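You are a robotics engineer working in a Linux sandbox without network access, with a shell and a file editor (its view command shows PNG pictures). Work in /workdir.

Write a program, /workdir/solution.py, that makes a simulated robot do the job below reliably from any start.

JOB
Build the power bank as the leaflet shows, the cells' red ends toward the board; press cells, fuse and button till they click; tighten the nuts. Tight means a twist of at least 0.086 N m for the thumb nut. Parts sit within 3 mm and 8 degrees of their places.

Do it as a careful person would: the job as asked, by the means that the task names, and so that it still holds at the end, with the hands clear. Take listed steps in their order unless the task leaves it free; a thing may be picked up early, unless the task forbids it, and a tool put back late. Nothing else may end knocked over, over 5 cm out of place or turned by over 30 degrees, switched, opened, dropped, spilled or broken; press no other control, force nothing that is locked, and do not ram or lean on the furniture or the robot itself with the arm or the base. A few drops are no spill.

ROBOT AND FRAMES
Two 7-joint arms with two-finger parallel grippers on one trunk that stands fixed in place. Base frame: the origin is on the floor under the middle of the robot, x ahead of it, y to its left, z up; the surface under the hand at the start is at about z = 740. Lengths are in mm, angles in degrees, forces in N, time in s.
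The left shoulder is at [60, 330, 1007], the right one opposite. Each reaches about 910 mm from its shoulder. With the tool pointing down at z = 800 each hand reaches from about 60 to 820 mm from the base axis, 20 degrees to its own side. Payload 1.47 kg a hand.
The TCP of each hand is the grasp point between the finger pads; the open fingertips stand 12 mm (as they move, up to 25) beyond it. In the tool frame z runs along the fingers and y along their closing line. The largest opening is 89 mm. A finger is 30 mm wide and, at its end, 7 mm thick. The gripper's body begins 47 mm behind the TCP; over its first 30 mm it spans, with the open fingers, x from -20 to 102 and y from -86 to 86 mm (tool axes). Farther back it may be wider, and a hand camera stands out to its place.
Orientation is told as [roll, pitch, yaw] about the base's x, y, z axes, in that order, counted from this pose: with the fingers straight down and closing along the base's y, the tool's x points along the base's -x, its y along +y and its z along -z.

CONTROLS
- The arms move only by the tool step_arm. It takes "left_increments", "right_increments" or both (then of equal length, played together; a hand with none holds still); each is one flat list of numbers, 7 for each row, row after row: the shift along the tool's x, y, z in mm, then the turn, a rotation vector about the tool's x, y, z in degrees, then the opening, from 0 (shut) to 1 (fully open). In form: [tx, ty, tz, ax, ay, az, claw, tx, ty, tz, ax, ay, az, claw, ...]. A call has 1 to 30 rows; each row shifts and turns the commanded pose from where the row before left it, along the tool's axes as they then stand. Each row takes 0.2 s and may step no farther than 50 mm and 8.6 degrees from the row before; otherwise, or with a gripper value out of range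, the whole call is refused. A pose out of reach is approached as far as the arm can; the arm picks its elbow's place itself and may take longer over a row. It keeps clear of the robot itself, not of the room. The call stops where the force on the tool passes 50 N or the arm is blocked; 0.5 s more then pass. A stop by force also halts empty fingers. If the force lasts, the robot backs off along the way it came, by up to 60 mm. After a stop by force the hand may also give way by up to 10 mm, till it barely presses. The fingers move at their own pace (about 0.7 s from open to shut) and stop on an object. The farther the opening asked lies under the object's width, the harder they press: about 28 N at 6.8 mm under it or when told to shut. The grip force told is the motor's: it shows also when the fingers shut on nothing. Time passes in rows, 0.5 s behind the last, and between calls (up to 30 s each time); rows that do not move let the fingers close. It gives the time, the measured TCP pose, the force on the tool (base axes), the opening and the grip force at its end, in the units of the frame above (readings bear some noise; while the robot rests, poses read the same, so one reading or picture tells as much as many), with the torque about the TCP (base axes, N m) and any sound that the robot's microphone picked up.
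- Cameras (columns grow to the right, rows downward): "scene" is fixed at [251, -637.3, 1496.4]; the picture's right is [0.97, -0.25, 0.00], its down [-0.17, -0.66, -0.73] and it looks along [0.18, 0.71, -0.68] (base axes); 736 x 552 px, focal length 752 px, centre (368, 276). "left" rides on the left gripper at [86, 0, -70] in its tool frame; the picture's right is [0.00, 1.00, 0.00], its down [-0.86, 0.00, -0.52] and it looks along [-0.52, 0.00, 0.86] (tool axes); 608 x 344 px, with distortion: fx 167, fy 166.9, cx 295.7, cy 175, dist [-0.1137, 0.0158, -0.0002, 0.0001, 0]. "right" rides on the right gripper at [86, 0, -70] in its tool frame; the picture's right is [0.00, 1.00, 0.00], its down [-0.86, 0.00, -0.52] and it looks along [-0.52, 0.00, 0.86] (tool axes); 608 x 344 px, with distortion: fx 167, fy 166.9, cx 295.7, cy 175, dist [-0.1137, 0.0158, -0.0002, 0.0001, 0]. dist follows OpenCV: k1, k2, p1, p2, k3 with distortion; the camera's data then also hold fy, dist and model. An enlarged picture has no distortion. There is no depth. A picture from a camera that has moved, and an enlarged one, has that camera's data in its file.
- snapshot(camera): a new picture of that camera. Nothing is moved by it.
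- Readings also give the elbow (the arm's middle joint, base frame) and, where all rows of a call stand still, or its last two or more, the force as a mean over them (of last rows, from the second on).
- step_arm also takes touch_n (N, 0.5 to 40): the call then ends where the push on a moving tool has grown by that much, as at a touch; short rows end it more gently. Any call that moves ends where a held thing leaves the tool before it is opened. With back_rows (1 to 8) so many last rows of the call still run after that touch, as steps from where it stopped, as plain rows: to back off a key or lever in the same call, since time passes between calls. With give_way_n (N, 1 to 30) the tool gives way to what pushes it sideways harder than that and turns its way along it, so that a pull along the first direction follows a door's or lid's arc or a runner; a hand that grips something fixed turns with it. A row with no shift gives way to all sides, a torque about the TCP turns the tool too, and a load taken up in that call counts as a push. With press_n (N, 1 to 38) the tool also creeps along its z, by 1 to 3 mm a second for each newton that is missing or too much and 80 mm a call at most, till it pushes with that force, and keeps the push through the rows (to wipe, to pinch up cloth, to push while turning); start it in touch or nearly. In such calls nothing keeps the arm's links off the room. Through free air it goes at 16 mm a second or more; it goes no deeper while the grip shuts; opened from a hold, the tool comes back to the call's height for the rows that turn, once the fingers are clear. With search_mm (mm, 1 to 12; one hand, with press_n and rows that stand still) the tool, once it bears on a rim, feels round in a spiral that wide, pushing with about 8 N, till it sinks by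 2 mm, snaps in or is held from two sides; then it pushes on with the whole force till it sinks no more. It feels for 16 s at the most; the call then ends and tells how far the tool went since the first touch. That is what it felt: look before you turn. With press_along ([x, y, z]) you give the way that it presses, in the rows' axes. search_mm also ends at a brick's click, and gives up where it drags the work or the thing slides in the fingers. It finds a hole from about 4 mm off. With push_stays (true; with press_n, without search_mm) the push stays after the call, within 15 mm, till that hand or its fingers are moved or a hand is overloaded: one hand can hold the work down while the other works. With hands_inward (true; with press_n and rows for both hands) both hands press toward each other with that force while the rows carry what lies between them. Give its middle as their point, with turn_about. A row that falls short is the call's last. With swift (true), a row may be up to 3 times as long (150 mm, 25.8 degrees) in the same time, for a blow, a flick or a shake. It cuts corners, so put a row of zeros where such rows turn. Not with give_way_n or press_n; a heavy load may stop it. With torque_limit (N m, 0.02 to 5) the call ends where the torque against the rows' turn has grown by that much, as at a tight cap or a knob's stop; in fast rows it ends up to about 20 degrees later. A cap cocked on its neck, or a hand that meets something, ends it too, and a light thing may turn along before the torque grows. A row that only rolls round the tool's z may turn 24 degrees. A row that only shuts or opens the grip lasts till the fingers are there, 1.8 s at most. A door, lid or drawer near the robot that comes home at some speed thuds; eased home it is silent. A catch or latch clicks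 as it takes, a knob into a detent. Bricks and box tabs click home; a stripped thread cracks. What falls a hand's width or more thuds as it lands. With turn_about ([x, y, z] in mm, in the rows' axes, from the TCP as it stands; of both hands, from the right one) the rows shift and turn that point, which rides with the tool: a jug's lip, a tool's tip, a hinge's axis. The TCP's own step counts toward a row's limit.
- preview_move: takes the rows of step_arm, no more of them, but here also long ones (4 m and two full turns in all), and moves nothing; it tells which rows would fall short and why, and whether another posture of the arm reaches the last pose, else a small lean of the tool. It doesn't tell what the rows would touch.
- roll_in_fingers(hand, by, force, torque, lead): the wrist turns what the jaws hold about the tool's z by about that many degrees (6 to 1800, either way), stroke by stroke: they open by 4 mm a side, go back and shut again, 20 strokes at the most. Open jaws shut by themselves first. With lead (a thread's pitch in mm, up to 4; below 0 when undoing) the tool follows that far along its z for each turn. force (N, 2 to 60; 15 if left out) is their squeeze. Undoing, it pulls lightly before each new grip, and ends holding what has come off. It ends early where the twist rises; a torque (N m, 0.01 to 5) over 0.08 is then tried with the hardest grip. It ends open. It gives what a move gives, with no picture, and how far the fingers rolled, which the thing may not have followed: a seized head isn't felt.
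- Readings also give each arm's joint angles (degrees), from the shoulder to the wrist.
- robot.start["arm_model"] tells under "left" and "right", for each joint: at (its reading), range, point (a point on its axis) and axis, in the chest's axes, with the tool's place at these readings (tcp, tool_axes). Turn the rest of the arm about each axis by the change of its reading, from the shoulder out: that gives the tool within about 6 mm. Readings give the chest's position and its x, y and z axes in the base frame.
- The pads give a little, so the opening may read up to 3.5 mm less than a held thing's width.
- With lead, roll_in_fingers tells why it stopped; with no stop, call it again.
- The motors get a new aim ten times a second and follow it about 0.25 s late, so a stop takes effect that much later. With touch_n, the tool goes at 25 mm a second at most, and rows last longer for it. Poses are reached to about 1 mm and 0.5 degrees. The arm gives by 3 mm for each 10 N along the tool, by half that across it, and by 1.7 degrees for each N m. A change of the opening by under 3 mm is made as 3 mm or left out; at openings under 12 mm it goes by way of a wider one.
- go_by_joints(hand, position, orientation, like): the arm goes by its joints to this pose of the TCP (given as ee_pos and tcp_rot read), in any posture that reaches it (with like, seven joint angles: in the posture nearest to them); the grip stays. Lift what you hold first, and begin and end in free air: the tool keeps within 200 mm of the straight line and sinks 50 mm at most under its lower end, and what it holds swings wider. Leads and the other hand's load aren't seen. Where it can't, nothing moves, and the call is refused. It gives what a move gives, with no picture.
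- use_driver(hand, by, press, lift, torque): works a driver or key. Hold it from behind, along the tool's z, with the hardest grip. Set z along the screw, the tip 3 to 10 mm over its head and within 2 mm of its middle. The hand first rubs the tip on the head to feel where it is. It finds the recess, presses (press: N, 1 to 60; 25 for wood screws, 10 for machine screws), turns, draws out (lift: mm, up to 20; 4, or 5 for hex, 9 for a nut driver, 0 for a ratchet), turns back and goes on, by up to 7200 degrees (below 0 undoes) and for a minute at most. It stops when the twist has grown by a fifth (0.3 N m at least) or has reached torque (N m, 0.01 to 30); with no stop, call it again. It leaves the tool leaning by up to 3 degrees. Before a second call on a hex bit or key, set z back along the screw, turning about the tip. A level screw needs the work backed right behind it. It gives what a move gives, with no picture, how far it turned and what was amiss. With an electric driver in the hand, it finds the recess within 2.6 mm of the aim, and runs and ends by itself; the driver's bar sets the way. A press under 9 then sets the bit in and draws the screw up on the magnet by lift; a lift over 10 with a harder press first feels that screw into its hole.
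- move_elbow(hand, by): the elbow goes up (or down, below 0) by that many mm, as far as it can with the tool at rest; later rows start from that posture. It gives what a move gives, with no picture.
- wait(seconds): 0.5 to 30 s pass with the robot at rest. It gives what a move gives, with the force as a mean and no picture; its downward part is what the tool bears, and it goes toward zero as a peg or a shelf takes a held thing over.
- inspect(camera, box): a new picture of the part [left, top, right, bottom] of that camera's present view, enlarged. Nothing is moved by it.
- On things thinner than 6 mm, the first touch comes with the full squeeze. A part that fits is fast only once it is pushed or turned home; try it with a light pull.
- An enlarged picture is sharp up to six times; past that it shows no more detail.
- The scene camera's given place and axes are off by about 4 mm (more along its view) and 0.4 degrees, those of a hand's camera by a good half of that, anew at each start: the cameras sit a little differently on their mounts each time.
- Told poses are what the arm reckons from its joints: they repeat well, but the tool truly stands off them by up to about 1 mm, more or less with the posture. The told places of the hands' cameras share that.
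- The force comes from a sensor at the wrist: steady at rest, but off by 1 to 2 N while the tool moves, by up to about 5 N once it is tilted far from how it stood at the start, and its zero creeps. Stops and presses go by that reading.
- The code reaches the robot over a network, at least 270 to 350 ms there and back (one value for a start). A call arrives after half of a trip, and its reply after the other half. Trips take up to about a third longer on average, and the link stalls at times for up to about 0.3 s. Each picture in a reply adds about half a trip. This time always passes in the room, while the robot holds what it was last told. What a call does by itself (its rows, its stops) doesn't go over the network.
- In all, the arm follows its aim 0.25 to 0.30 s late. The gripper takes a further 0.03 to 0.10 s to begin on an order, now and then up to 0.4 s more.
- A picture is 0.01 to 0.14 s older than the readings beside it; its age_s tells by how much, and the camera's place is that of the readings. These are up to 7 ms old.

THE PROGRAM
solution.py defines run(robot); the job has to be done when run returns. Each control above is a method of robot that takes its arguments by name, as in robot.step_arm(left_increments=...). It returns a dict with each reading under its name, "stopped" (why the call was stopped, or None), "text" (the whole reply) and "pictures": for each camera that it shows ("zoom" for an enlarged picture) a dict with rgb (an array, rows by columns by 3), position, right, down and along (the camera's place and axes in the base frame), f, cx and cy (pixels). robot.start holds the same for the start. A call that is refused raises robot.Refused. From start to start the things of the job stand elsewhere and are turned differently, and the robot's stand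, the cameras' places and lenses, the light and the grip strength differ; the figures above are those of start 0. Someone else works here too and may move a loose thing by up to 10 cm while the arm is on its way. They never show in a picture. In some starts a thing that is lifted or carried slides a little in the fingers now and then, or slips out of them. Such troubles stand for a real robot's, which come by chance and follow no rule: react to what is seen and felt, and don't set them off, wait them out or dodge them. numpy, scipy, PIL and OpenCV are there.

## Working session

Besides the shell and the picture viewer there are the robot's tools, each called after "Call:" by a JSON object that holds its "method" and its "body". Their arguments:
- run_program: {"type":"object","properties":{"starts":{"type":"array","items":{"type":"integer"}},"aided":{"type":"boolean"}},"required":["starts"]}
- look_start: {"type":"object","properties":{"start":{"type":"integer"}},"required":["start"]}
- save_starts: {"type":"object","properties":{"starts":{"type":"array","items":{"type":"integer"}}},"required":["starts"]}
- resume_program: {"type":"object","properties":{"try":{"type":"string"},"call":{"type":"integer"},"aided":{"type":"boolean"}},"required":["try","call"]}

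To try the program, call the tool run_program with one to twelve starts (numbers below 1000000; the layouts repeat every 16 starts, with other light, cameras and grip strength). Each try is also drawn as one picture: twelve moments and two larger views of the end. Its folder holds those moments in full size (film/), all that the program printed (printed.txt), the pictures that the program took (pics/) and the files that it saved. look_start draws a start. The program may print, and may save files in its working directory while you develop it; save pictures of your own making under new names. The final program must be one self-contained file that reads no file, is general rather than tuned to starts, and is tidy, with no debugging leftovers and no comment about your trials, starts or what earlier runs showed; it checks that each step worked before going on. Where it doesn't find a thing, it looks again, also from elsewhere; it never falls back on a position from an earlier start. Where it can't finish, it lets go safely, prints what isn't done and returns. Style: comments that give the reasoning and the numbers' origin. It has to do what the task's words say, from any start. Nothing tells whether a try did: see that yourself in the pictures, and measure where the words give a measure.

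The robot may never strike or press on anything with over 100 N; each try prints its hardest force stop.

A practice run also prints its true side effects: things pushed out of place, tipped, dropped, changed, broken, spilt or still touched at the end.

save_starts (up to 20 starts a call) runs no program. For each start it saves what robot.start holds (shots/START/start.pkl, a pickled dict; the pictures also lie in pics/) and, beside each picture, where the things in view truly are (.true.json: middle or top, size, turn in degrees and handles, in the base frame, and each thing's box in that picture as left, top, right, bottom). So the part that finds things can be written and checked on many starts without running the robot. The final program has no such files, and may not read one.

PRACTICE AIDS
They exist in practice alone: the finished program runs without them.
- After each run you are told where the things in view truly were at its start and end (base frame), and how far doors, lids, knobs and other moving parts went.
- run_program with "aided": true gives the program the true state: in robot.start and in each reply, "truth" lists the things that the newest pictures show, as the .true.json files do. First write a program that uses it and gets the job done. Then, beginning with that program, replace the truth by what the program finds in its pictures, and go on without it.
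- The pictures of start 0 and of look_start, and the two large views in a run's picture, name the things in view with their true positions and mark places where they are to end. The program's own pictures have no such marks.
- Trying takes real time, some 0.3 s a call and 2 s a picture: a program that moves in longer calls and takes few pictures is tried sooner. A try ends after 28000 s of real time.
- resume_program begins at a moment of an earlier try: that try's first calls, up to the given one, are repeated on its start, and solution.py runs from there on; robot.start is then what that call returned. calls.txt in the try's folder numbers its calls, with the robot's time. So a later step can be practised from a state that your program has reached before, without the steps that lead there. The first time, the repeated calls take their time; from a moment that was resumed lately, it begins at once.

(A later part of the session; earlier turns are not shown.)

```bash
cd /workdir && cat sol/03_vision.py
```

```text
# ---------------------------------------------------------------- pictures

def sample(image, uv):
    """The image's values at these pixel positions (columns, rows); zero outside of it."""
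    flat = np.ascontiguousarray(uv, np.float32).reshape(-1, 2)
    count = len(flat)
    grid = np.vstack([flat, np.zeros((-count % 1024 or 1024, 2), np.float32)]).reshape(-1, 1024, 2)
    values = cv2.remap(image, grid, None, cv2.INTER_LINEAR)
    return values.reshape(-1, *image.shape[2:])[:count].reshape(*uv.shape[:-1], *image.shape[2:])


def ramp(value, start, end):
    return np.clip((value - start) / (end - start), 0, 1)


def log_colours(rgb):
    """ln(red / green), ln(blue / green) and ln(green): shadow changes only the last."""
    logs = np.log(cv2.GaussianBlur(rgb.astype(np.float32), (0, 0), 0.8) + 3)
    return logs[..., 0] - logs[..., 1], logs[..., 2] - logs[..., 1], logs[..., 1]


def table_colour(views):
    """The commonest greenish colour; all others are counted from it, which undoes a camera's cast."""
    colours = np.vstack([np.dstack(log_colours(view.rgb)).reshape(-1, 3) for view in views])
    greenish = colours[(colours[:, 0] < -0.03) & (colours[:, 1] < -0.03)]
    if len(greenish) < 0.02 * len(colours):
        raise Stuck("the table is not in view")
    middle = np.median(greenish, 0)
    return np.median(colours[np.hypot(*(colours - middle)[:, :2].T) < 0.06], 0)


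def camera_pose(picture):
    u, _, vt = np.linalg.svd(np.array([picture[k] for k in ("right", "down", "along")], float).T)
    return pose(picture["position"], u @ vt)


class View:
    """An enlarged picture with its camera's corrected place, and the tool's pose beside it."""

    def __init__(self, picture, eye, tool, opening):
        self.rgb = picture["rgb"].astype(np.float32)
        self.f, self.centre = picture["f"], np.array([picture["cx"], picture["cy"]]) - 0.5
        self.told, self.eye, self.tool = camera_pose(picture), eye, tool
        self.size = np.array(self.rgb.shape[1::-1])
        self.hiders = [(fingers(opening), tool)]
        self._tints = {}

    @property
    def camera(self):
        return self.told @ self.eye.correction

    def project(self, points):
        q = carry(inverse(self.camera), points)
        return self.centre + self.f * q[..., :2] / np.maximum(q[..., 2:], 1)

    def inside(self, uv, margin=1):
        return ((uv >= margin) & (uv <= self.size - 1 - margin)).all(-1)

    def ray(self, uv):
        return self.camera[:3, :3] @ np.append((np.asarray(uv) - self.centre) / self.f, 1)

    def pixels_per_mm(self, point):
        return self.f / carry(inverse(self.camera), point)[2]

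    def slide(self, point, z):
        """The point at height z that lies on the same line of sight."""
        origin = self.camera[:3, 3]
        return origin + (point - origin) * (z - origin[2]) / (point[2] - origin[2])

    def hidden(self, points):
        mask = np.zeros(len(points), bool)
        for model, T in self.hiders:
            back = inverse(T)
            mask |= model.hides(carry(back, points), carry(back, self.camera[:3, 3]))
        return mask

    def behind(self, things):
        """The same view, for fitting something that these (model, pose) pairs may hide."""
        view = copy(self)
        view.hiders = self.hiders + list(things)
        return view

    def tint(self, name):
        """How surely each pixel shows this material, from 0 to 1."""
        if not self._tints:
            u, v, light = (a - b for a, b in zip(log_colours(self.rgb), self.eye.table_colour))
            # Glare moves each colour along a line toward grey, so the classes are wedges that
            # open away from grey, which lies at (0.14, 0.10) counted from the table's green.
            table = ramp(np.hypot(u, v), 0.105, 0.07)
            grey = ramp(np.hypot(u - 0.14, v - 0.11), 0.115, 0.08)
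            tints = {
                "table": table,
                "wood": ramp(np.hypot(u - 0.33, (v + 0.2) * 0.8), 0.17, 0.12),
                "grey": grey,
                "black": grey * ramp(light, -0.15, -0.45),
                "green": ramp(u, -0.08, -0.14) * ramp(v, 0.03, -0.02),
                "blue": ramp(v, 0.33, 0.40) * ramp(u, 0.0, -0.15),
                "clear": ramp(v, 0.14, 0.19) * ramp(v, 0.42, 0.35) * ramp(u, 0.06, 0.0),
                "red": ramp(u, 0.4, 0.6) * ramp(v + 0.25 * (u - 0.6), -0.1, -0.02),
                "orange": ramp(u, 0.45, 0.53) * ramp(v + 0.9 * (u - 0.58), -0.06, -0.14),
                "brass": ramp(u, 0.56, 0.48) * ramp(v + 0.6 * u, -0.08, -0.17) * ramp(u, -0.05, 0.05),
            }
            self._tints.update({k: m.astype(np.float32) for k, m in tints.items()})
        return self._tints[name]


def silhouette(model, T, view):
    mask = np.zeros(view.rgb.shape[:2], np.uint8)
    for solid in model.solids:
        corners = view.project(carry(T, np.vstack([solid.corners(solid.bottom), solid.corners(solid.top)])))
        cv2.fillConvexPoly(mask, cv2.convexHull(np.clip(np.round(corners), -5000, 5000).astype(np.int32)), 1)
    return mask > 0


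class Plan:
    """Views laid flat on a level plane: rows run along x, columns along y."""

    def __init__(self, views, low, high, z, step):
        self.low, self.step, self.z, self.views = np.array(low[:2], float), step, z, views
        xs, ys = (np.arange(a, b, step) for a, b in zip(low[:2], high[:2]))
        points = np.stack(np.broadcast_arrays(xs[:, None], ys[None, :], z), -1)
        self.pixels = [v.project(points) for v in views]
        self.seen = [v.inside(uv) & ~self.covered(v, uv) for v, uv in zip(views, self.pixels)]
        # Each place is taken from the view that looks at it most nearly from above.
        distances = [np.where(seen, np.linalg.norm(points[..., :2] - v.camera[:2, 3], axis=-1), np.inf)
                     for v, seen in zip(views, self.seen)]
        self.source, self.known = np.argmin(distances, 0), np.any(self.seen, 0)
        self._layers = {}

    @staticmethod
    def covered(view, uv):
        return sample(np.any([silhouette(*hider, view) for hider in view.hiders], 0).astype(np.uint8), uv) > 0

    def each(self, name):
        return np.array([sample(v.tint(name), uv) * seen for v, uv, seen in zip(self.views, self.pixels, self.seen)])

    def layer(self, name):
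        if name not in self._layers:
            self._layers[name] = np.take_along_axis(self.each(name), self.source[None], 0)[0]
        return self._layers[name]

    def place(self, row, column):
        return np.array([*(self.low + self.step * np.array([row, column])), self.z])

    def read(self, image, points):
        return sample(image, ((points[..., :2] - self.low) / self.step)[..., ::-1])

    def stencil(self, patch, yaw, reach):
        """Weights that average over a Patch turned by yaw."""
        offsets = np.arange(-reach, reach + 1) * self.step
        x, y = np.meshgrid(offsets, offsets, indexing="ij")
        c, s = np.cos(np.radians(yaw)), np.sin(np.radians(yaw))
        along, across = c * x + s * y, c * y - s * x
        outside = np.maximum(np.abs(along) - patch.length / 2, np.abs(across) - patch.width / 2)
        if patch.round:
            outside = np.hypot(along, across) - patch.length / 2
        weights = ramp(outside, self.step / 2, -self.step / 2)
        if patch.border:
            weights = ramp(outside, patch.border + 3, patch.border + 2) * ramp(outside, patch.border - 1, patch.border)
        return (weights / weights.sum()).astype(np.float32)

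    def match(self, pattern, least, apart):
        """Places where the pattern (a list of Patches) scores at least so much: (score, point, yaw), best first."""
        size = max(np.hypot(p.length / 2, p.width / 2) + p.border + 4 for p in pattern)
        yaws = [0] if all(p.round for p in pattern) else np.arange(0, 180, 15 if size < 20 else 6 if size < 60 else 3)
        best, best_yaw = np.zeros(self.source.shape, np.float32), np.zeros(self.source.shape)
        for yaw in yaws:
            score = sum(p.weight * cv2.filter2D(self.layer(p.tint), -1, self.stencil(p, yaw, int(size / self.step)),
                                                borderType=cv2.BORDER_CONSTANT) for p in pattern)
            best_yaw[score > best] = yaw
            best = np.maximum(best, score)
        found = []
        while best.max() >= least and len(found) < 12:
            row, column = np.unravel_index(best.argmax(), best.shape)
            found.append((float(best[row, column]), self.place(row, column), best_yaw[row, column]))
            cv2.circle(best, (int(column), int(row)), int(apart / self.step), 0, -1)
        return found


@dataclass
class Patch:
    """A rectangle or disc of one material in a pattern; with a border, the band that far outside of it."""
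    tint: str
    weight: float
    length: float
    width: float
    border: float = 0.0
    round: bool = False


def blot(tint, length, width, round=False):
    """A pattern that is of this material within and of any other around, best of the table's."""
    return [Patch(name, sign * weight, length, width, border=border, round=round)
            for name, weight in ((tint, 1), ("table", -0.3)) for sign, border in ((1, 0), (-1, 3))]


# ---------------------------------------------------------------- fitting models to pictures

class Outline:
    """The edge points of a model that one view shows, with the edges' normals in the picture."""

    def __init__(self, model, T, view):
        eye = carry(inverse(T), view.camera[:3, 3])
        sight = unit(eye - model.points)
        facing_a, facing_b = (model.face_a * sight).sum(1), (model.face_b * sight).sum(1)
        rim = (facing_a > 0) != (facing_b > 0)
        # An edge behind a face that is seen edge-on all but merges with the edge in front of it.
        crease = (facing_a > 0.12) & (facing_b > 0.12) & ~model.smooth & (model.radii == 0)
        sideways = np.cross(model.tangents, sight)
        world = carry(T, model.points)
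        index = np.flatnonzero((rim | crease) & (np.linalg.norm(sideways, axis=1) > 0.3)
                               & view.inside(view.project(world), 4))
        self.index = index = index[~model.hides(model.points[index], eye) & ~view.hidden(world[index])]
        corner, sideways = (model.face_a + model.face_b)[index], unit(sideways[index])
        outward = sideways * np.where((sideways * corner).sum(1, keepdims=True) < 0, -1, 1)
        # A rounded edge shows its outline where the line of sight grazes it.
        self.view, self.points = view, model.points[index] + model.radii[index, None] * (outward - corner)
        self.uv = view.project(carry(T, self.points))
        self.along = unit(view.project(carry(T, self.points + 0.1 * model.tangents[index])) - self.uv)
        normal, away = self.along[:, ::-1] * [1, -1], view.project(carry(T, self.points + 0.1 * outward)) - self.uv
        self.normal = normal * np.where((normal * away).sum(1, keepdims=True) < 0, -1, 1)
        self.tints = np.where(rim[index], model.tints[index], -1)
        self.scale = view.pixels_per_mm(world[index].mean(0) if len(index) else T[:3, 3])

    def scores(self, poses, width):
        """How much contrast, and how much of the model's own colour, the edges have at each pose."""
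        few = np.random.default_rng(0).permutation(len(self.points))[:300]
        normal, tints = self.normal[few], self.tints[few]
        uv = self.view.project(self.points[few] @ poses[:, :3, :3].transpose(0, 2, 1) + poses[:, None, :3, 3])
        reach = max(1.0, width * self.scale)
        inner, outer = uv - reach * normal, uv + reach * normal
        soft = cv2.GaussianBlur(self.view.rgb, (0, 0), reach / 2)
        a, b = sample(soft, inner), sample(soft, outer)
        contrast = np.linalg.norm(a - b, axis=-1) / (np.linalg.norm(a + b, axis=-1) / 2 + 25)
        total = (contrast / (contrast + 0.12) * self.view.inside(uv, reach + 1)).sum(1)
        for tint in set(tints) - {-1}:
            layer, own = cv2.GaussianBlur(self.view.tint(TINTS[tint]), (0, 0), reach / 2), tints == tint
            total += (sample(layer, inner[:, own]) - sample(layer, outer[:, own])).sum(1)
        return total / len(few)

    def gaps(self, window):
        """For each point, how far along its normal the picture's edge lies (pixels), and how clear that edge is."""
        reach = max(1.5, window * self.scale)
        steps = np.arange(-np.ceil(reach) - 2, np.ceil(reach) + 2.1, 0.5)
        line = self.uv[:, None] + steps[:, None] * self.normal[:, None]
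        profile = sum(sample(self.view.rgb, line + side * self.along[:, None]) for side in (-1.5, -0.5, 0.5, 1.5)) / 4
        slope = np.linalg.norm(profile[:, 4:] - profile[:, :-4], axis=-1)
        slope /= np.linalg.norm(profile, axis=-1).mean(1, keepdims=True) + 25
        steps, left, middle, right = steps[3:-3], slope[:, :-2], slope[:, 1:-1], slope[:, 2:]
        clear = middle ** 2 / (middle ** 2 + 0.05 ** 2) * ((middle >= left) & (middle > right))
        rows, best = np.arange(len(slope)), (clear * np.exp(-0.5 * (steps / reach) ** 2)).argmax(1)
        left, middle, right = left[rows, best], middle[rows, best], right[rows, best]
        between = np.clip(0.25 * (left - right) / np.minimum(left - 2 * middle + right, -1e-9), -0.25, 0.25)
        return steps[best] + between, clear[rows, best]

    def weighed_gaps(self, window):
        """Gaps with weights that leave out far ones (Tukey's), per square pixel."""
        gap, clear = self.gaps(window)
        fade = np.maximum(0, 1 - (gap / max(1.2, window * self.scale)) ** 2) ** 2
        # An edge is found to about 0.3 pixels, but neighbouring points err alike: hence a whole pixel.
        return gap, clear * fade

    def across(self, T):
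        return (self.view.project(carry(T, self.points)) * self.normal).sum(1)


@dataclass
class Fit:
    pose: np.ndarray
    match: float        # the share of the visible edges that lie on edges of the picture, in the worst view
    spread: np.ndarray  # the uncertainty that is left in each of the six coordinates


def search(model, guesses, views, width):
    """The best of these poses, which must all show about the same edges as the first; and its score."""
    guesses = np.array(guesses)
    outlines = [o for o in (Outline(model, guesses[0], v) for v in views) if len(o.points) >= 8]
    if not outlines:
        return guesses[0], 0.0
    scores = np.mean([o.scores(guesses, width) for o in outlines], 0)
    return guesses[scores.argmax()], scores.max()


def around(T, reach, steps, axes=np.eye(3)):
    """Poses on a grid round T, T itself first: reach and steps are given for each of the six coordinates."""
    ranges = [np.arange(-int(r / s), int(r / s) + 1) * s if r else [0.0] for r, s in zip(reach, steps)]
    grid = np.stack(np.meshgrid(*ranges), -1).reshape(-1, 6)
    grid = grid[np.argsort(np.abs(grid).sum(1))]
    poses = np.tile(T, (len(grid), 1, 1))
    poses[:, :3, 3] += grid[:, :3] @ axes.T
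    poses[:, :3, :3] = Rotation.from_rotvec(grid[:, 3:] @ axes.T, degrees=True).as_matrix() @ T[:3, :3]
    return poses


def refine(model, start, views, doubt, expected=None, axes=np.eye(3), windows=(1.2, 1.0, 0.7, 0.5, 0.4, 0.4)):
    """Gauss-Newton fit of the edges, held to the expected pose within doubt (three shifts, three turns)."""
    T, expected = start, start if expected is None else expected
    prior = np.diag(1 / np.square(np.array(doubt, float)))
    for window in windows:
        off = np.concatenate([axes.T @ (T[:3, 3] - expected[:3, 3]),
                              axes.T @ rotation_vector(T[:3, :3] @ expected[:3, :3].T)])
        normal, target, matches = prior.copy(), -prior @ off, []
        for view in views:
            outline = Outline(model, T, view)
            if len(outline.points) < 8:
                continue
            gap, weight = outline.weighed_gaps(window)
            base = outline.across(T)
            slopes = np.column_stack([(outline.across(nudged(T, 0.01 * e, axes)) - base) / 0.01 for e in np.eye(6)])
            normal += slopes.T @ (slopes * weight[:, None])
            target += slopes.T @ (gap * weight)
            matches.append(weight.mean())
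        T = nudged(T, np.linalg.solve(normal, target), axes)
    return Fit(T, min(matches, default=0.0), np.sqrt(np.diag(np.linalg.inv(normal))))


def calibrate(eye, views, case):
    """Correct a camera's place on its mount from views of the case at several yaws; gives the case's pose."""
    # The task tells how far a mount is off. The case lies level, and its height was felt.
    prior = np.diag(1 / np.square([3, 3, 3, 0.4, 0.4, 0.4, 5, 5, 0.05, 0.05, 0.05, 3]))
    start, off = case, np.zeros(12)

    def set_to(values):
        eye.correction = pose(values[:3], turn(*values[3:6]))
        return nudged(start, values[6:])

    # Each view is first fitted alone, since the views disagree by twice the camera's error.
    alone = [find_case(case, view, 7).pose for view in views]
    marks = [Outline(CASE, T, view) for T, view in zip(alone, views)]
    for window in (None, None, 0.8, 0.5, 0.4, 0.4):
        normal, target = prior.copy(), -prior @ off
        for view, mark in zip(views, marks):
            T = set_to(off)
            outline = Outline(CASE, T, view) if window else mark
            base = outline.across(T)
            gap, weight = outline.weighed_gaps(window) if window else ((mark.uv * mark.normal).sum(1) - base, 1.0)
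            slopes = np.column_stack([(outline.across(set_to(off + 0.01 * e)) - base) / 0.01 for e in np.eye(12)])
            weight = weight * np.full(len(gap), 0.05)  # the told poses, not the edges, set the accuracy here
            normal += slopes.T @ (slopes * weight[:, None])
            target += slopes.T @ (gap * weight)
        off += np.linalg.solve(normal, target)
    return set_to(off)


def find_case(expected, view, reach=2.5):
    """The case's pose in this view, within reach of where it is expected."""
    axes, T = expected[:3, :3], expected
    if reach > 3:
        T, _ = search(CASE, around(T, (reach, reach, 3, 0, 0, 2), (1.5, 1.5, 3, 1, 1, 1), axes), [view], 1.2)
    T, _ = search(CASE, around(T, (2.5, 2.5, 1, 0, 0, 0.5), (0.6, 0.6, 1, 1, 1, 0.5), axes), [view], 0.6)
    return refine(CASE, T, [view], (3, 3, 1, 0.03, 0.03, 2), expected, axes, (1.0, 0.7, 0.5, 0.4))
```

```bash
cd /workdir && cat sol/04_arm.py
```

```text
# ---------------------------------------------------------------- arms and their cameras

OPEN = 88.7
WRIST = 247            # from the TCP back to the wrist, by the arm's model
NEAREST, FARTHEST = 275, 704  # the wrist's range from the shoulder, a little within what the arm can do
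CARRY_Z = TABLE_Z + 60  # nothing of the kit stands higher than 53 mm


def between(start, goal, step):
    """Poses along the straight way, at most this far and 8 degrees apart."""
    way = np.concatenate([goal[:3, 3] - start[:3, 3], rotation_vector(goal[:3, :3] @ start[:3, :3].T)])
    count = int(np.ceil(max(np.linalg.norm(way[:3]) / step, np.linalg.norm(way[3:]) / 8, 1e-6)))
    return [nudged(start, way * (i + 1) / count) for i in range(count)]


def backed(T, distance):
    """The tool drawn back along its fingers."""
    return T @ at(z=-distance)


def raised(T, distance):
    return at(z=distance) @ T


class Eye:
    """A hand's camera."""

    def __init__(self, arm):
        self.arm, self.lens = arm, arm.robot.start["pictures"][arm.hand]
        self.mount = inverse(arm.tool) @ camera_pose(self.lens)
        self.correction, self.table_colour = np.eye(4), None

    def look(self, points):
        """An enlarged view that holds these points."""
        arm, lens = self.arm, self.lens
        q = carry(inverse(arm.tool @ self.mount), points)
        flat = q[:, :2] / np.maximum(q[:, 2:], 20)
        square = np.minimum((flat ** 2).sum(1, keepdims=True), 4)
        uv = [lens["cx"], lens["cy"]] + lens["f"] * flat * (1 + lens["dist"][0] * square + lens["dist"][1] * square ** 2)
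        size = np.array(lens["rgb"].shape[1::-1], float)
        low, high = np.clip(uv.min(0), 0, size), np.clip(uv.max(0), 0, size)
        half = size * np.clip(((high - low) / size).max(), 1 / 6, 1) / 2  # sharp up to six times
        middle = np.clip((low + high) / 2, half, size - half)
        box = [float(v) for v in (*(middle - half), *(middle + half))]
        picture = arm.robot.inspect(camera=arm.hand, box=box)["pictures"]["zoom"]
        return View(picture, self, camera_pose(picture) @ inverse(self.mount), arm.opening)


@dataclass
class Held:
    model: Model
    pose: np.ndarray  # in the tool's frame


class Arm:
    """One arm. Each has its own idea of the case's and the table's place, as its told poses are off by a millimetre."""

    def __init__(self, robot, hand):
        self.robot, self.hand, self.side = robot, hand, 1 if hand == "left" else -1
        self.shoulder = np.array([60.0, 330.0 * self.side, 1007.0])
        self.read(robot.start)
        self.aim, self.asked = self.tool, OPEN  # the commanded pose and opening
        self.eye, self.held, self.case = Eye(self), None, None
        self.table_z, self.parked = TABLE_Z, False

    def read(self, reply):
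        axes = Rotation.from_euler("xyz", reply[self.hand + "_tcp_rot"], degrees=True).as_matrix() @ DOWN
        self.tool = pose(reply[self.hand + "_ee_pos"], axes)
        self.opening, self.joints = reply[self.hand + "_gripper_width"], reply[self.hand + "_joint angles"]
        self.clicked = any(sound in reply["text"].partition("heard")[2] for sound in ("snap", "click"))

    def wrist(self, T):
        return T[:3, 3] - WRIST * T[:3, 2] - self.shoulder

    def roll(self, T):
        """The last joint's angle at this pose, with the elbow straight up."""
        return wrap(self.side * (tool_yaw(T) - bearing(self.wrist(T))) - 180)

    def strain(self, T):
        """How awkward the pose is: about 0 to 1, or infinite where the arm should not go."""
        wrist, roll = self.wrist(T), abs(self.roll(T))
        # Near the last joint's limit of 175 degrees the elbow swings far out to spare it.
        if np.hypot(*wrist[:2]) < NEAREST or np.linalg.norm(wrist) > FARTHEST or roll > 150 or T[1, 3] * self.side < -280:
            return np.inf
        return (roll / 200) ** 2 + ((np.linalg.norm(wrist) - 480) / 400) ** 2

    def follow(self, path, **options):
        """Moves through these poses. Tells whether a touch (touch_n) ended the move."""
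        self.parked = False
        for first in range(0, len(path), 30):
            poses, rows = [self.aim] + path[first:first + 30], []
            for step in (inverse(a) @ b for a, b in zip(poses, poses[1:])):
                rows += [float(v) for v in (*step[:3, 3], *rotation_vector(step[:3, :3]), self.asked / OPEN)]
            reply = self.robot.step_arm(**{self.hand + "_increments": rows}, **options)
            self.read(reply)
            why, self.aim = reply["stopped"], self.tool
            if why and "as much as was asked" in why:
                return True
            if self.held and self.opening < 1:
                raise Dropped(carry(self.tool, self.held.pose[:3, 3]))
            if why:
                raise Setback(f"the {self.hand} arm stopped: {why}")
            if "press_n" not in options:
                if np.linalg.norm(self.tool[:3, 3] - poses[-1][:3, 3]) > 6:
                    raise Setback(f"the {self.hand} arm fell short")
                # The reading has its jitter and the commanded pose its drift: the truth lies between.
                self.aim = nudged(poses[-1], np.concatenate([
                    self.tool[:3, 3] - poses[-1][:3, 3], rotation_vector(self.tool[:3, :3] @ poses[-1][:3, :3].T)]) / 2)
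        return False

    def move(self, goal, step=40):
        self.follow(between(self.aim, goal, step))

    def feel(self, goal, near):
        """Goes toward goal along the fingers, slowly over the last `near` mm; gives how much of the way was left."""
        # The arm runs on for a third of a second after a touch, and each millimetre adds 3 N.
        turn_in = backed(goal, near)
        path = between(self.aim, turn_in, 5) if self.left(goal) > near + 0.5 else [backed(goal, self.left(goal) - 0.5)]
        touched = self.follow(path + between(path[-1], goal, 1.2), touch_n=3)
        return self.left(goal) if touched else 0.0

    def left(self, goal):
        return float((goal[:3, 3] - self.tool[:3, 3]) @ goal[:3, 2])

    def press(self, force):
        self.follow([self.aim] * 2, press_n=force)

    def grip(self, opening):
        self.asked = min(opening, OPEN)
        if opening:
            self.held = None
        self.follow([self.aim])

    def lowest(self, T):
        """The height of the fingertips, or of what they hold, with the tool at T."""
        points = [(x, 0, fingertip(0)) for x in (-15, 15)]
        if self.held:
            points += list(carry(self.held.pose, self.held.model.corners))
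        return carry(T, points)[:, 2].min()

    def above(self, T, z=CARRY_Z):
        return raised(T, max(0.0, z - self.lowest(T)))

    def rise(self):
        if self.lowest(self.aim) < CARRY_Z - 5:
            self.move(self.above(self.aim), 25)

    def travel(self, goal, opening=None):
        """Goes to goal over everything, turning the way that the last joint has room for, and comes to rest."""
        self.rise()
        self.asked = self.asked if opening is None else min(opening, OPEN)
        start = self.aim
        swing = wrap(tool_yaw(goal) - tool_yaw(start))
        room = bearing(self.wrist(goal)) - bearing(self.wrist(start)) + self.side * (self.roll(goal) - self.joints[6])
        swing += 360 * round((room - swing) / 360)
        lean = rotation_vector(start[:3, :3].T @ turn(z=-swing) @ goal[:3, :3])
        shift = goal[:3, 3] - start[:3, 3]
        count = int(np.ceil(max(np.hypot(span(shift, (0, 0)), 2 * shift[2]) / 40, (abs(swing) + np.linalg.norm(lean)) / 8, 1)))
        keep_out = min(300, *(np.hypot(*self.wrist(T)[:2]) for T in (start, goal)))
        path = []
        for t in np.arange(1, count + 1) / count:
            high = t * t if shift[2] < 0 else t * (2 - t)  # stay high for as long as possible
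            T = pose(start[:3, 3] + shift * [t, t, high], turn(z=swing * t) @ start[:3, :3] @ turn(*lean * t))
            wrist = self.wrist(T)[:2]
            T[:2, 3] += unit(wrist) * max(0.0, keep_out - np.linalg.norm(wrist))
            path += between(path[-1] if path else start, T, 48)
        self.follow(path + [goal])

    def park(self):
        """Beside the robot and high up, out of the other arm's way."""
        if not self.parked:
            goal = tool_at(300, 500 * self.side, 1000, 180 + 35 * self.side)
            self.travel(goal)
            if abs(self.joints[2]) > 60:  # the elbow has swung out on the way
                self.read(self.robot.go_by_joints(hand=self.hand, position=goal[:3, 3].tolist(),
                                                  orientation=[0, 0, tool_yaw(goal)], like=[-35, -30, 0, 140, 0, 70, 0]))
                self.aim = self.tool
            self.parked = True
```

```bash
cd /workdir && cat sol/05_kit.py sol/06_bench.py
```

```text
# ---------------------------------------------------------------- the kit and the leaflet

@dataclass
class Rest:
    """A way in which a part can lie: the axis that is up, the one along its length, and its size from above."""
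    up: np.ndarray
    along: np.ndarray
    length: float
    width: float
    round: bool = False

    def axes(self, yaw):
        return turn(z=yaw) @ frame(self.along, self.up).T


@dataclass
class Grip:
    """A way to hold a part: to seat it, to turn it upright by way of the other hand, or just to shift it."""
    use: str
    up: np.ndarray      # the part's axis that points at the hand
    across: np.ndarray  # the one along which the fingers close
    width: float
    middles: tuple      # where the fingers' middle may lie along across x up, the best first
    tips: tuple         # where their tips may lie along up, the best first

    def holds(self):
        """The tool's poses in the part's frame, each with a cost."""
        side = np.cross(self.across, self.up)
        for middle in self.middles:
            for rank, tip in enumerate(self.tips):
                for x in (side, -side):
                    if self.use != "turn" or x[2] < 0:  # the top must stick out away from the camera
                        yield (pose(middle * side + (tip + fingertip(self.width)) * self.up, frame(x, -self.up)),
                               (abs(middle) - abs(self.middles[0])) / 20 + rank * 0.3)


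@dataclass(eq=False)
class Kind:
    name: str
    model: Model
    tint: str
    rests: list
    grips: list
    turns: int          # how many turns about z leave it the same
    slack: float        # a part that stops higher than this over its seat has missed its guides
    forces: tuple = ()  # pushes to try, one after the other, till it clicks
    axis: np.ndarray = None  # if it is round about one
    taken: Grip = None       # how the second hand takes it

    def symmetries(self):
        return [at(yaw=360 * i / self.turns) for i in range(self.turns)]

    def upright(self, T):
        """A lying round part looks the same however it is rolled: the roll that its rests and grips reckon with."""
        if self.axis is None or abs(T[2, :3] @ self.axis) > 0.7:
            return T
        along = T[:3, :3] @ self.axis
        return pose(T[:3, 3], frame(along, UP - along[2] * along) @ frame(self.axis, X if self.axis[2] else UP).T)

    def level(self, T):
        """The nearest pose in which it lies flat."""
        T = self.upright(T)
        up = T[:3, np.abs(T[2, :3]).argmax()]
        return pose(T[:3, 3], swivel(up * np.sign(up[2]), UP) @ T[:3, :3])

    def foot(self, T):
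        return carry(T, self.model.corners)[:, 2].min()


def swivel(a, b):
    """The least rotation that takes direction a to b."""
    normal = np.cross(a, b)
    return turn(*unit(normal) * np.degrees(np.arctan2(np.linalg.norm(normal), a @ b)))


def both_ways(*distances):
    return (0, *distances, *(-d for d in distances))


# A finger is 30 mm wide. To be turned, a part is held with its top 6 to 9 mm beside the
# fingers, and the second hand takes it 1.5 mm less deep than that.
PLATE_RESTS = [Rest(UP, X, 49, 5), Rest(Y, X, 49, 24)]
PLATE_FLAT = [Grip("turn", Y, X, 49, (-11,), (-0.8,)), Grip("shift", Y, X, 49, both_ways(10, 20), (-0.8,)),
              Grip("shift", Y, UP, 24, both_ways(10, 20, 30), (-0.8,))]


def plate_kind(tip):
    grip = Grip("seat", UP, Y, 3.1, (0,), (tip,))
    return Kind("contact plate", PLATE, "green", PLATE_RESTS, [grip, *PLATE_FLAT], 2, 3.0, taken=grip)


PLATES = plate_kind(5.5)
END_PLATE = plate_kind(8.5)  # the fingers don't fit between the case's corner posts, so they stay over its rim
CELLS = Kind("cell", CELL, "blue", [Rest(UP, X, 60, 18)],
             [Grip("seat", UP, Y, CELL_D, both_ways(6, 12), (-2.8, -1.4)),
              Grip("shift", UP, Y, CELL_D, (18, -18, 26, -26), (-2.8, -1.4)),
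              Grip("shift", UP, X, 64.6, both_ways(10), (-3, 0))], 1, 4.0, (14, 22, 30, 36), X)
CLAMPS = Kind("cell clamp", CLAMP, "grey", [Rest(UP, X, 49, 14)],
              [Grip("seat", UP, Y, 14, both_ways(5), (-2.2,)),
               Grip("shift", UP, Y, 14, both_ways(12, 20, 28), (-2.2, 0)),
               Grip("shift", UP, X, 49, both_ways(8, 15), (-2.2, 0))], 2, 2.5)
BOARDS = Kind("circuit board", BOARD, "green", [Rest(UP, X, 46, 46)],
              [Grip("seat", UP, X, 16, (4,), (5.5,))], 1, 2.0)  # by the switch, clear of the fuse's holder
FUSES = Kind("fuse", FUSE, "orange", [Rest(Y, X, 19, 11)],
             [Grip("turn", Y, X, 19, (-16,), (-1.8,)), Grip("shift", Y, X, 19, both_ways(7, 14), (-1.8, 0)),
              Grip("shift", Y, UP, 17.5, both_ways(9, 18), (-1.8,))], 2, 7.0, (10, 16, 22, 28, 34),
             taken=Grip("seat", UP, X, 19, (9,), (0.5,)))  # the fingers stand aside, clear of the case's wall
CAPS = Kind("button cap", CAP, "red", [Rest(X, UP, 16, 13), Rest(UP, X, 13, 13, True)],
            [Grip("seat", UP, Y, 13, (0,), (1,)), Grip("shift", UP, Y, 13, both_ways(6, 11), (1,)),
             Grip("turn", X, Y, 13, (15.5,), (-4, -2)), Grip("shift", X, Y, 13, both_ways(8, 15), (-4, -2)),
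             Grip("shift", X, UP, 16, both_ways(8, 14), (-4, 1))], 24, 2.8, (10, 16, 24), UP,
            Grip("seat", UP, Y, 13, (0,), (1,)))
COVERS = Kind("cover", COVER, "clear", [Rest(UP, X, 224, 56)],
              [Grip("seat", UP, Y, 56, both_ways(15, 30), (-1.5,))], 1, 2.5)
NUTS = Kind("thumb nut", NUT, "brass", [Rest(UP, X, 16, 16, True), Rest(X, UP, 11, 16)],
            [Grip("seat", UP, Y, 15.8, (0,), (-2.5, 0)), Grip("shift", UP, Y, 15.8, (6, -6, 11, -11), (-2.5, 2)),
             Grip("turn", X, Y, 15.8, (16.5,), (-4.5, -2)), Grip("shift", X, Y, 15.8, both_ways(8, 14), (-4.5, -2))],
            24, 9.0, axis=UP, taken=Grip("shift", UP, Y, 15.8, (0,), (0,)))

BOARD_SEAT = at(0, BOARD_Y, BOARD_Z + 1, -90)
COVER_TOP = RIM + 5
STUD = Model([rod(0, 0, 4, (COVER_TOP - 3, STUD_TOP), "brass", rounding=(0, 1))], 0.5)


@dataclass
class Step:
    kind: Kind
    seat: np.ndarray        # the part's pose in the case
    lowest_tip: float = 0.0  # where the fingers must let it drop, how far down they may go


# The leaflet's order. It leaves free whether the fuse or the cap comes first.
STEPS = [*(Step(PLATES, at(0, y, FLOOR + 12)) for y in PLATE_Y[:2]),
         Step(END_PLATE, at(0, PLATE_Y[2], FLOOR + 12), RIM + 0.3),
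         *(Step(CELLS, at(x, y, FLOOR + CELL_D / 2, -90), RIM + 0.5) for y in BAY_Y for x in BAY_X),
         *(Step(CLAMPS, at(0, y, CELL_TOP + 3.7)) for y in BAY_Y),
         Step(BOARDS, BOARD_SEAT),
         Step(FUSES, BOARD_SEAT @ at(0.95, 17.1, 8.8 + 5.5)),
         Step(CAPS, BOARD_SEAT @ at(0, 0, 13 + 8)),
         Step(COVERS, at(0, 0, RIM + 2.5, -90)),
         *(Step(NUTS, at(x, y, COVER_TOP + 5.5)) for x, y in STUDS)]


# ---------------------------------------------------------------- finding and measuring parts

def sightings(kind, views, low, high, table_z, step, least):
    """Places that look like such a part from above, best first: (score, pose, rest)."""
    found = []
    for rest in kind.rests:
        heights = kind.model.corners @ rest.up
        plan = Plan(views, low, high, table_z + 0.75 * np.ptp(heights), step)
        for score, point, yaw in plan.match(blot(kind.tint, rest.length, rest.width, rest.round), least, max(12, rest.length / 2)):
            found.append((score, pose((*point[:2], table_z - heights.min()), rest.axes(yaw)), rest))
    return sorted(found, key=lambda f: -f[0])


def on_sight_line(T, view, rises):
    return [pose(view.slide(T[:3, 3], T[2, 3] + rise), T[:3, :3]) for rise in rises]


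def recognise(kind, T, rest, view):
    """Fits a sighting in one view from above, trying each way round and each height that it might lie at."""
    model, options = kind.model, []
    spin = 0 if rest.round else 12 if rest.length < 100 else 3
    for yaw in [0] if rest.round else range(0, 360, 90 if rest.length == rest.width else 180):
        guess = pose(T[:3, 3], turn(z=yaw) @ T[:3, :3])
        for reach, step, width in ((6, 1.5, 1.5), (1.5, 0.75, 0.8)):
            guess, _ = search(model, around(guess, (reach, reach, 0, 0, 0, spin * reach / 6),
                                            (step, step, 1, 1, 1, max(spin, 1) * step / 6)), [view], width)
            guess, score = search(model, on_sight_line(guess, view, np.arange(0, 46, 3) + T[2, 3] - guess[2, 3]), [view], width)
        options.append((score, guess))
    return refine(model, max(options, key=lambda o: o[0])[1], [view], (2, 2, 2, 0.2, 0.2, 4))


def measure(kind, T, views, table_z):
    """Fits a part in views from several places; the first is from above and has given T."""
    model = kind.model
    T, _ = search(model, on_sight_line(T, views[0], sorted(np.arange(-24, 25, 1.5), key=abs)), views, 1.2)
    tilts = [0 if abs(T[2, i]) > 0.7 or (kind.axis is not None and kind.axis[i]) else 18 for i in range(3)]
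    leaning, _ = search(model, around(T, (1, 1, 1, *tilts), (1, 1, 1, 4.5, 4.5, 4.5), T[:3, :3]), views, 0.8)
    leaning = refine(model, leaning, views, (2, 2, 2, 4, 4, 4))
    flat = refine(model, kind.level(T), views, (2, 2, 2, 0.1, 0.1, 4))
    if abs(kind.foot(flat.pose) - table_z) < 1.5:  # it lies on the table, whose height was felt
        flat = refine(model, flat.pose, views, (2, 2, 0.2, 0.1, 0.1, 4), raised(flat.pose, table_z - kind.foot(flat.pose)))
    fit = leaning if leaning.match > flat.match + 0.08 else flat
    if kind is CAPS:
        fit.pose = hole_down(fit.pose, views)
    fit.pose = kind.upright(fit.pose)
    return fit


def hole_down(T, views):
    """The cap's pose with its hole at -z. Only that dark spot tells its ends apart."""
    facing = [T[:3, 2] @ unit(view.camera[:3, 3] - T[:3, 3]) for view in views]
    best = np.abs(facing).argmax()
    end, view = np.sign(facing[best]), views[best]
    if abs(facing[best]) < 0.25:
        return T
    spot, face = (np.median(sample(view.rgb[..., 0], view.project(carry(T, rod(0, 0, d, (0, 0)).corners(8 * end)))))
                  for d in (2, 8))
    note("cap end", facing, spot, face)  # dev
    return T if (spot < 0.8 * face) == (end < 0) else T @ pose(axes=turn(x=180))


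def colour_share(kind, T, view):
    """How much of the part's outline in this view is filled with its colour."""
    mask = silhouette(kind.model, T, view)
    return float(view.tint(kind.tint)[mask].mean()) if mask.any() else 0.0


# ---------------------------------------------------------------- the bench

def square(middle, half):
    return np.array(middle) + [(x, y, 0) for x in (-half, half) for y in (-half, half)]


class Bench:
    """What views from high up tell: the table's edges, the leaflet's foot, free places and likely parts."""
    LOW, HIGH = (160, -400), (860, 400)  # all that the arms reach in front of the robot

    def __init__(self, views):
        self.views, self.leads = views, {}
        self.plan = plan = Plan(views, self.LOW, self.HIGH, TABLE_Z, 2)
        table = cv2.medianBlur((plan.layer("table") > 0.5).astype(np.uint8), 3)
        self.room = cv2.distanceTransform(table, cv2.DIST_L2, 3) * plan.step
        count, labels, stats, _ = cv2.connectedComponentsWithStats((self.room > 6).astype(np.uint8))
        if count < 2:
            raise Stuck("the table is not in view")
        areas = stats[1:, cv2.CC_STAT_AREA]
        wide = np.isin(labels, 1 + np.flatnonzero(areas > 0.1 * areas.max())).astype(np.uint8)
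        self.top = cv2.fillConvexPoly(np.zeros(table.shape, np.float32), cv2.convexHull(cv2.findNonZero(wide)), 1)
        self.last_x = self.LOW[0] + plan.step * (len(table) - table[::-1].argmax(0))  # where the table is last seen

    def case_guess(self):
        """The case is the long grey thing on a wooden jig."""
        pattern = [Patch("grey", 1, 216, 50), Patch("grey", -1, 224, 56, border=8), Patch("wood", 0.5, 224, 56, border=6)]
        found = Plan(self.views, self.LOW, self.HIGH, TABLE_Z + 20, 3).match(pattern, 0.9, 250)
        return at(*found[0][1][:2], TABLE_Z, found[0][2] - 90) if found else None

    def leaflet_foot(self, case):
        ys = self.LOW[1] + self.plan.step * np.arange(len(self.last_x))
        return np.percentile(self.last_x[np.abs(ys - case[1, 3]) < 200], 10)

    def on_table(self, points):
        return self.plan.read(self.top, points) > 0.5

    def leads_for(self, kind):
        """Where such parts seem to lie. The list is kept, so that a lead is followed only once."""
        if kind.name not in self.leads:
            found = []
            for _, T, _ in sightings(kind, self.views, self.LOW, self.HIGH, TABLE_Z, 2, 0.45):
                if self.on_table(square(T[:3, 3], 8)).any() and all(span(T[:3, 3], p) > 15 for p in found):
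                    found.append(T[:3, 3])
            self.leads[kind.name] = found
        return self.leads[kind.name]


class Relief:
    """How high things stand round a part, told from their colours in a view from above."""
    HEIGHTS = {"table": 0, "wood": 7.2, "black": 8, "brass": 12, "orange": 12, "red": 20, "blue": 20, "clear": 20, "green": 28}
    UNKNOWN = 40

    def __init__(self, view, kind, T, bench, table_z, built):
        self.plan = plan = Plan([view], T[:2, 3] - 90, T[:2, 3] + 90, table_z, 1)
        shares = np.array([plan.layer(t) for t in self.HEIGHTS] + [np.full(plan.known.shape, 0.4)])
        heights = np.array([*self.HEIGHTS.values(), self.UNKNOWN], np.float32)[shares.argmax(0)]
        places = np.stack(np.meshgrid(*(np.arange(n) + low for n, low in zip(heights.shape, plan.low)), indexing="ij"), -1)
        heights[~bench.on_table(places) | ~plan.known] = 0
        itself = cv2.dilate(silhouette(kind.model, T, view).astype(np.uint8), np.ones((5, 5), np.uint8))
        heights[sample(itself, plan.pixels[0]) > 0] = 0
        heights = cv2.morphologyEx(heights, cv2.MORPH_OPEN, np.ones((3, 3), np.uint8))  # blended colours along edges
        # The power bank is known better from its models than from its colours.
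        solids = [carry(P, np.vstack([s.corners(s.bottom), s.corners(s.top)])) for model, P in built for s in model.solids]
        for corners in sorted(solids, key=lambda c: c[:, 2].max()):
            hull = cv2.convexHull(np.round((corners[:, :2] - plan.low)[:, ::-1] * 16).astype(np.int32))
            cv2.fillConvexPoly(heights, hull, float(corners[:, 2].max() - table_z), shift=4)
        self.heights = heights + table_z

    def overlap(self, points):
        """How many of these points lie under the surface of something."""
        rows, columns = np.clip(np.round(points[:, :2] - self.plan.low).astype(int), 0, len(self.heights) - 2).T
        heights = self.heights[rows, columns]
        return int(((heights > points[:, 2]) & (heights > self.plan.z + 1)).sum())


@cache
def finger_soles(width, opening, margin):
    """Points, 1.5 mm apart, on the undersides of the fingers and on the way that they close along."""
    points, inner = [], width / 2 + 1
    for rise, thickness in ((0, 7.5), (8, 9), (17, 16), (38, 40)):
        outer = opening / 2 + thickness + margin
        ys = np.linspace(inner, outer, int((outer - inner) / 1.5) + 2)
        points += [(x, side * y, fingertip(width) - rise)
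                   for x in np.linspace(-15 - margin, 15 + margin, 21) for y in ys for side in (-1, 1)]
        inner = outer
    return np.array(points)
```

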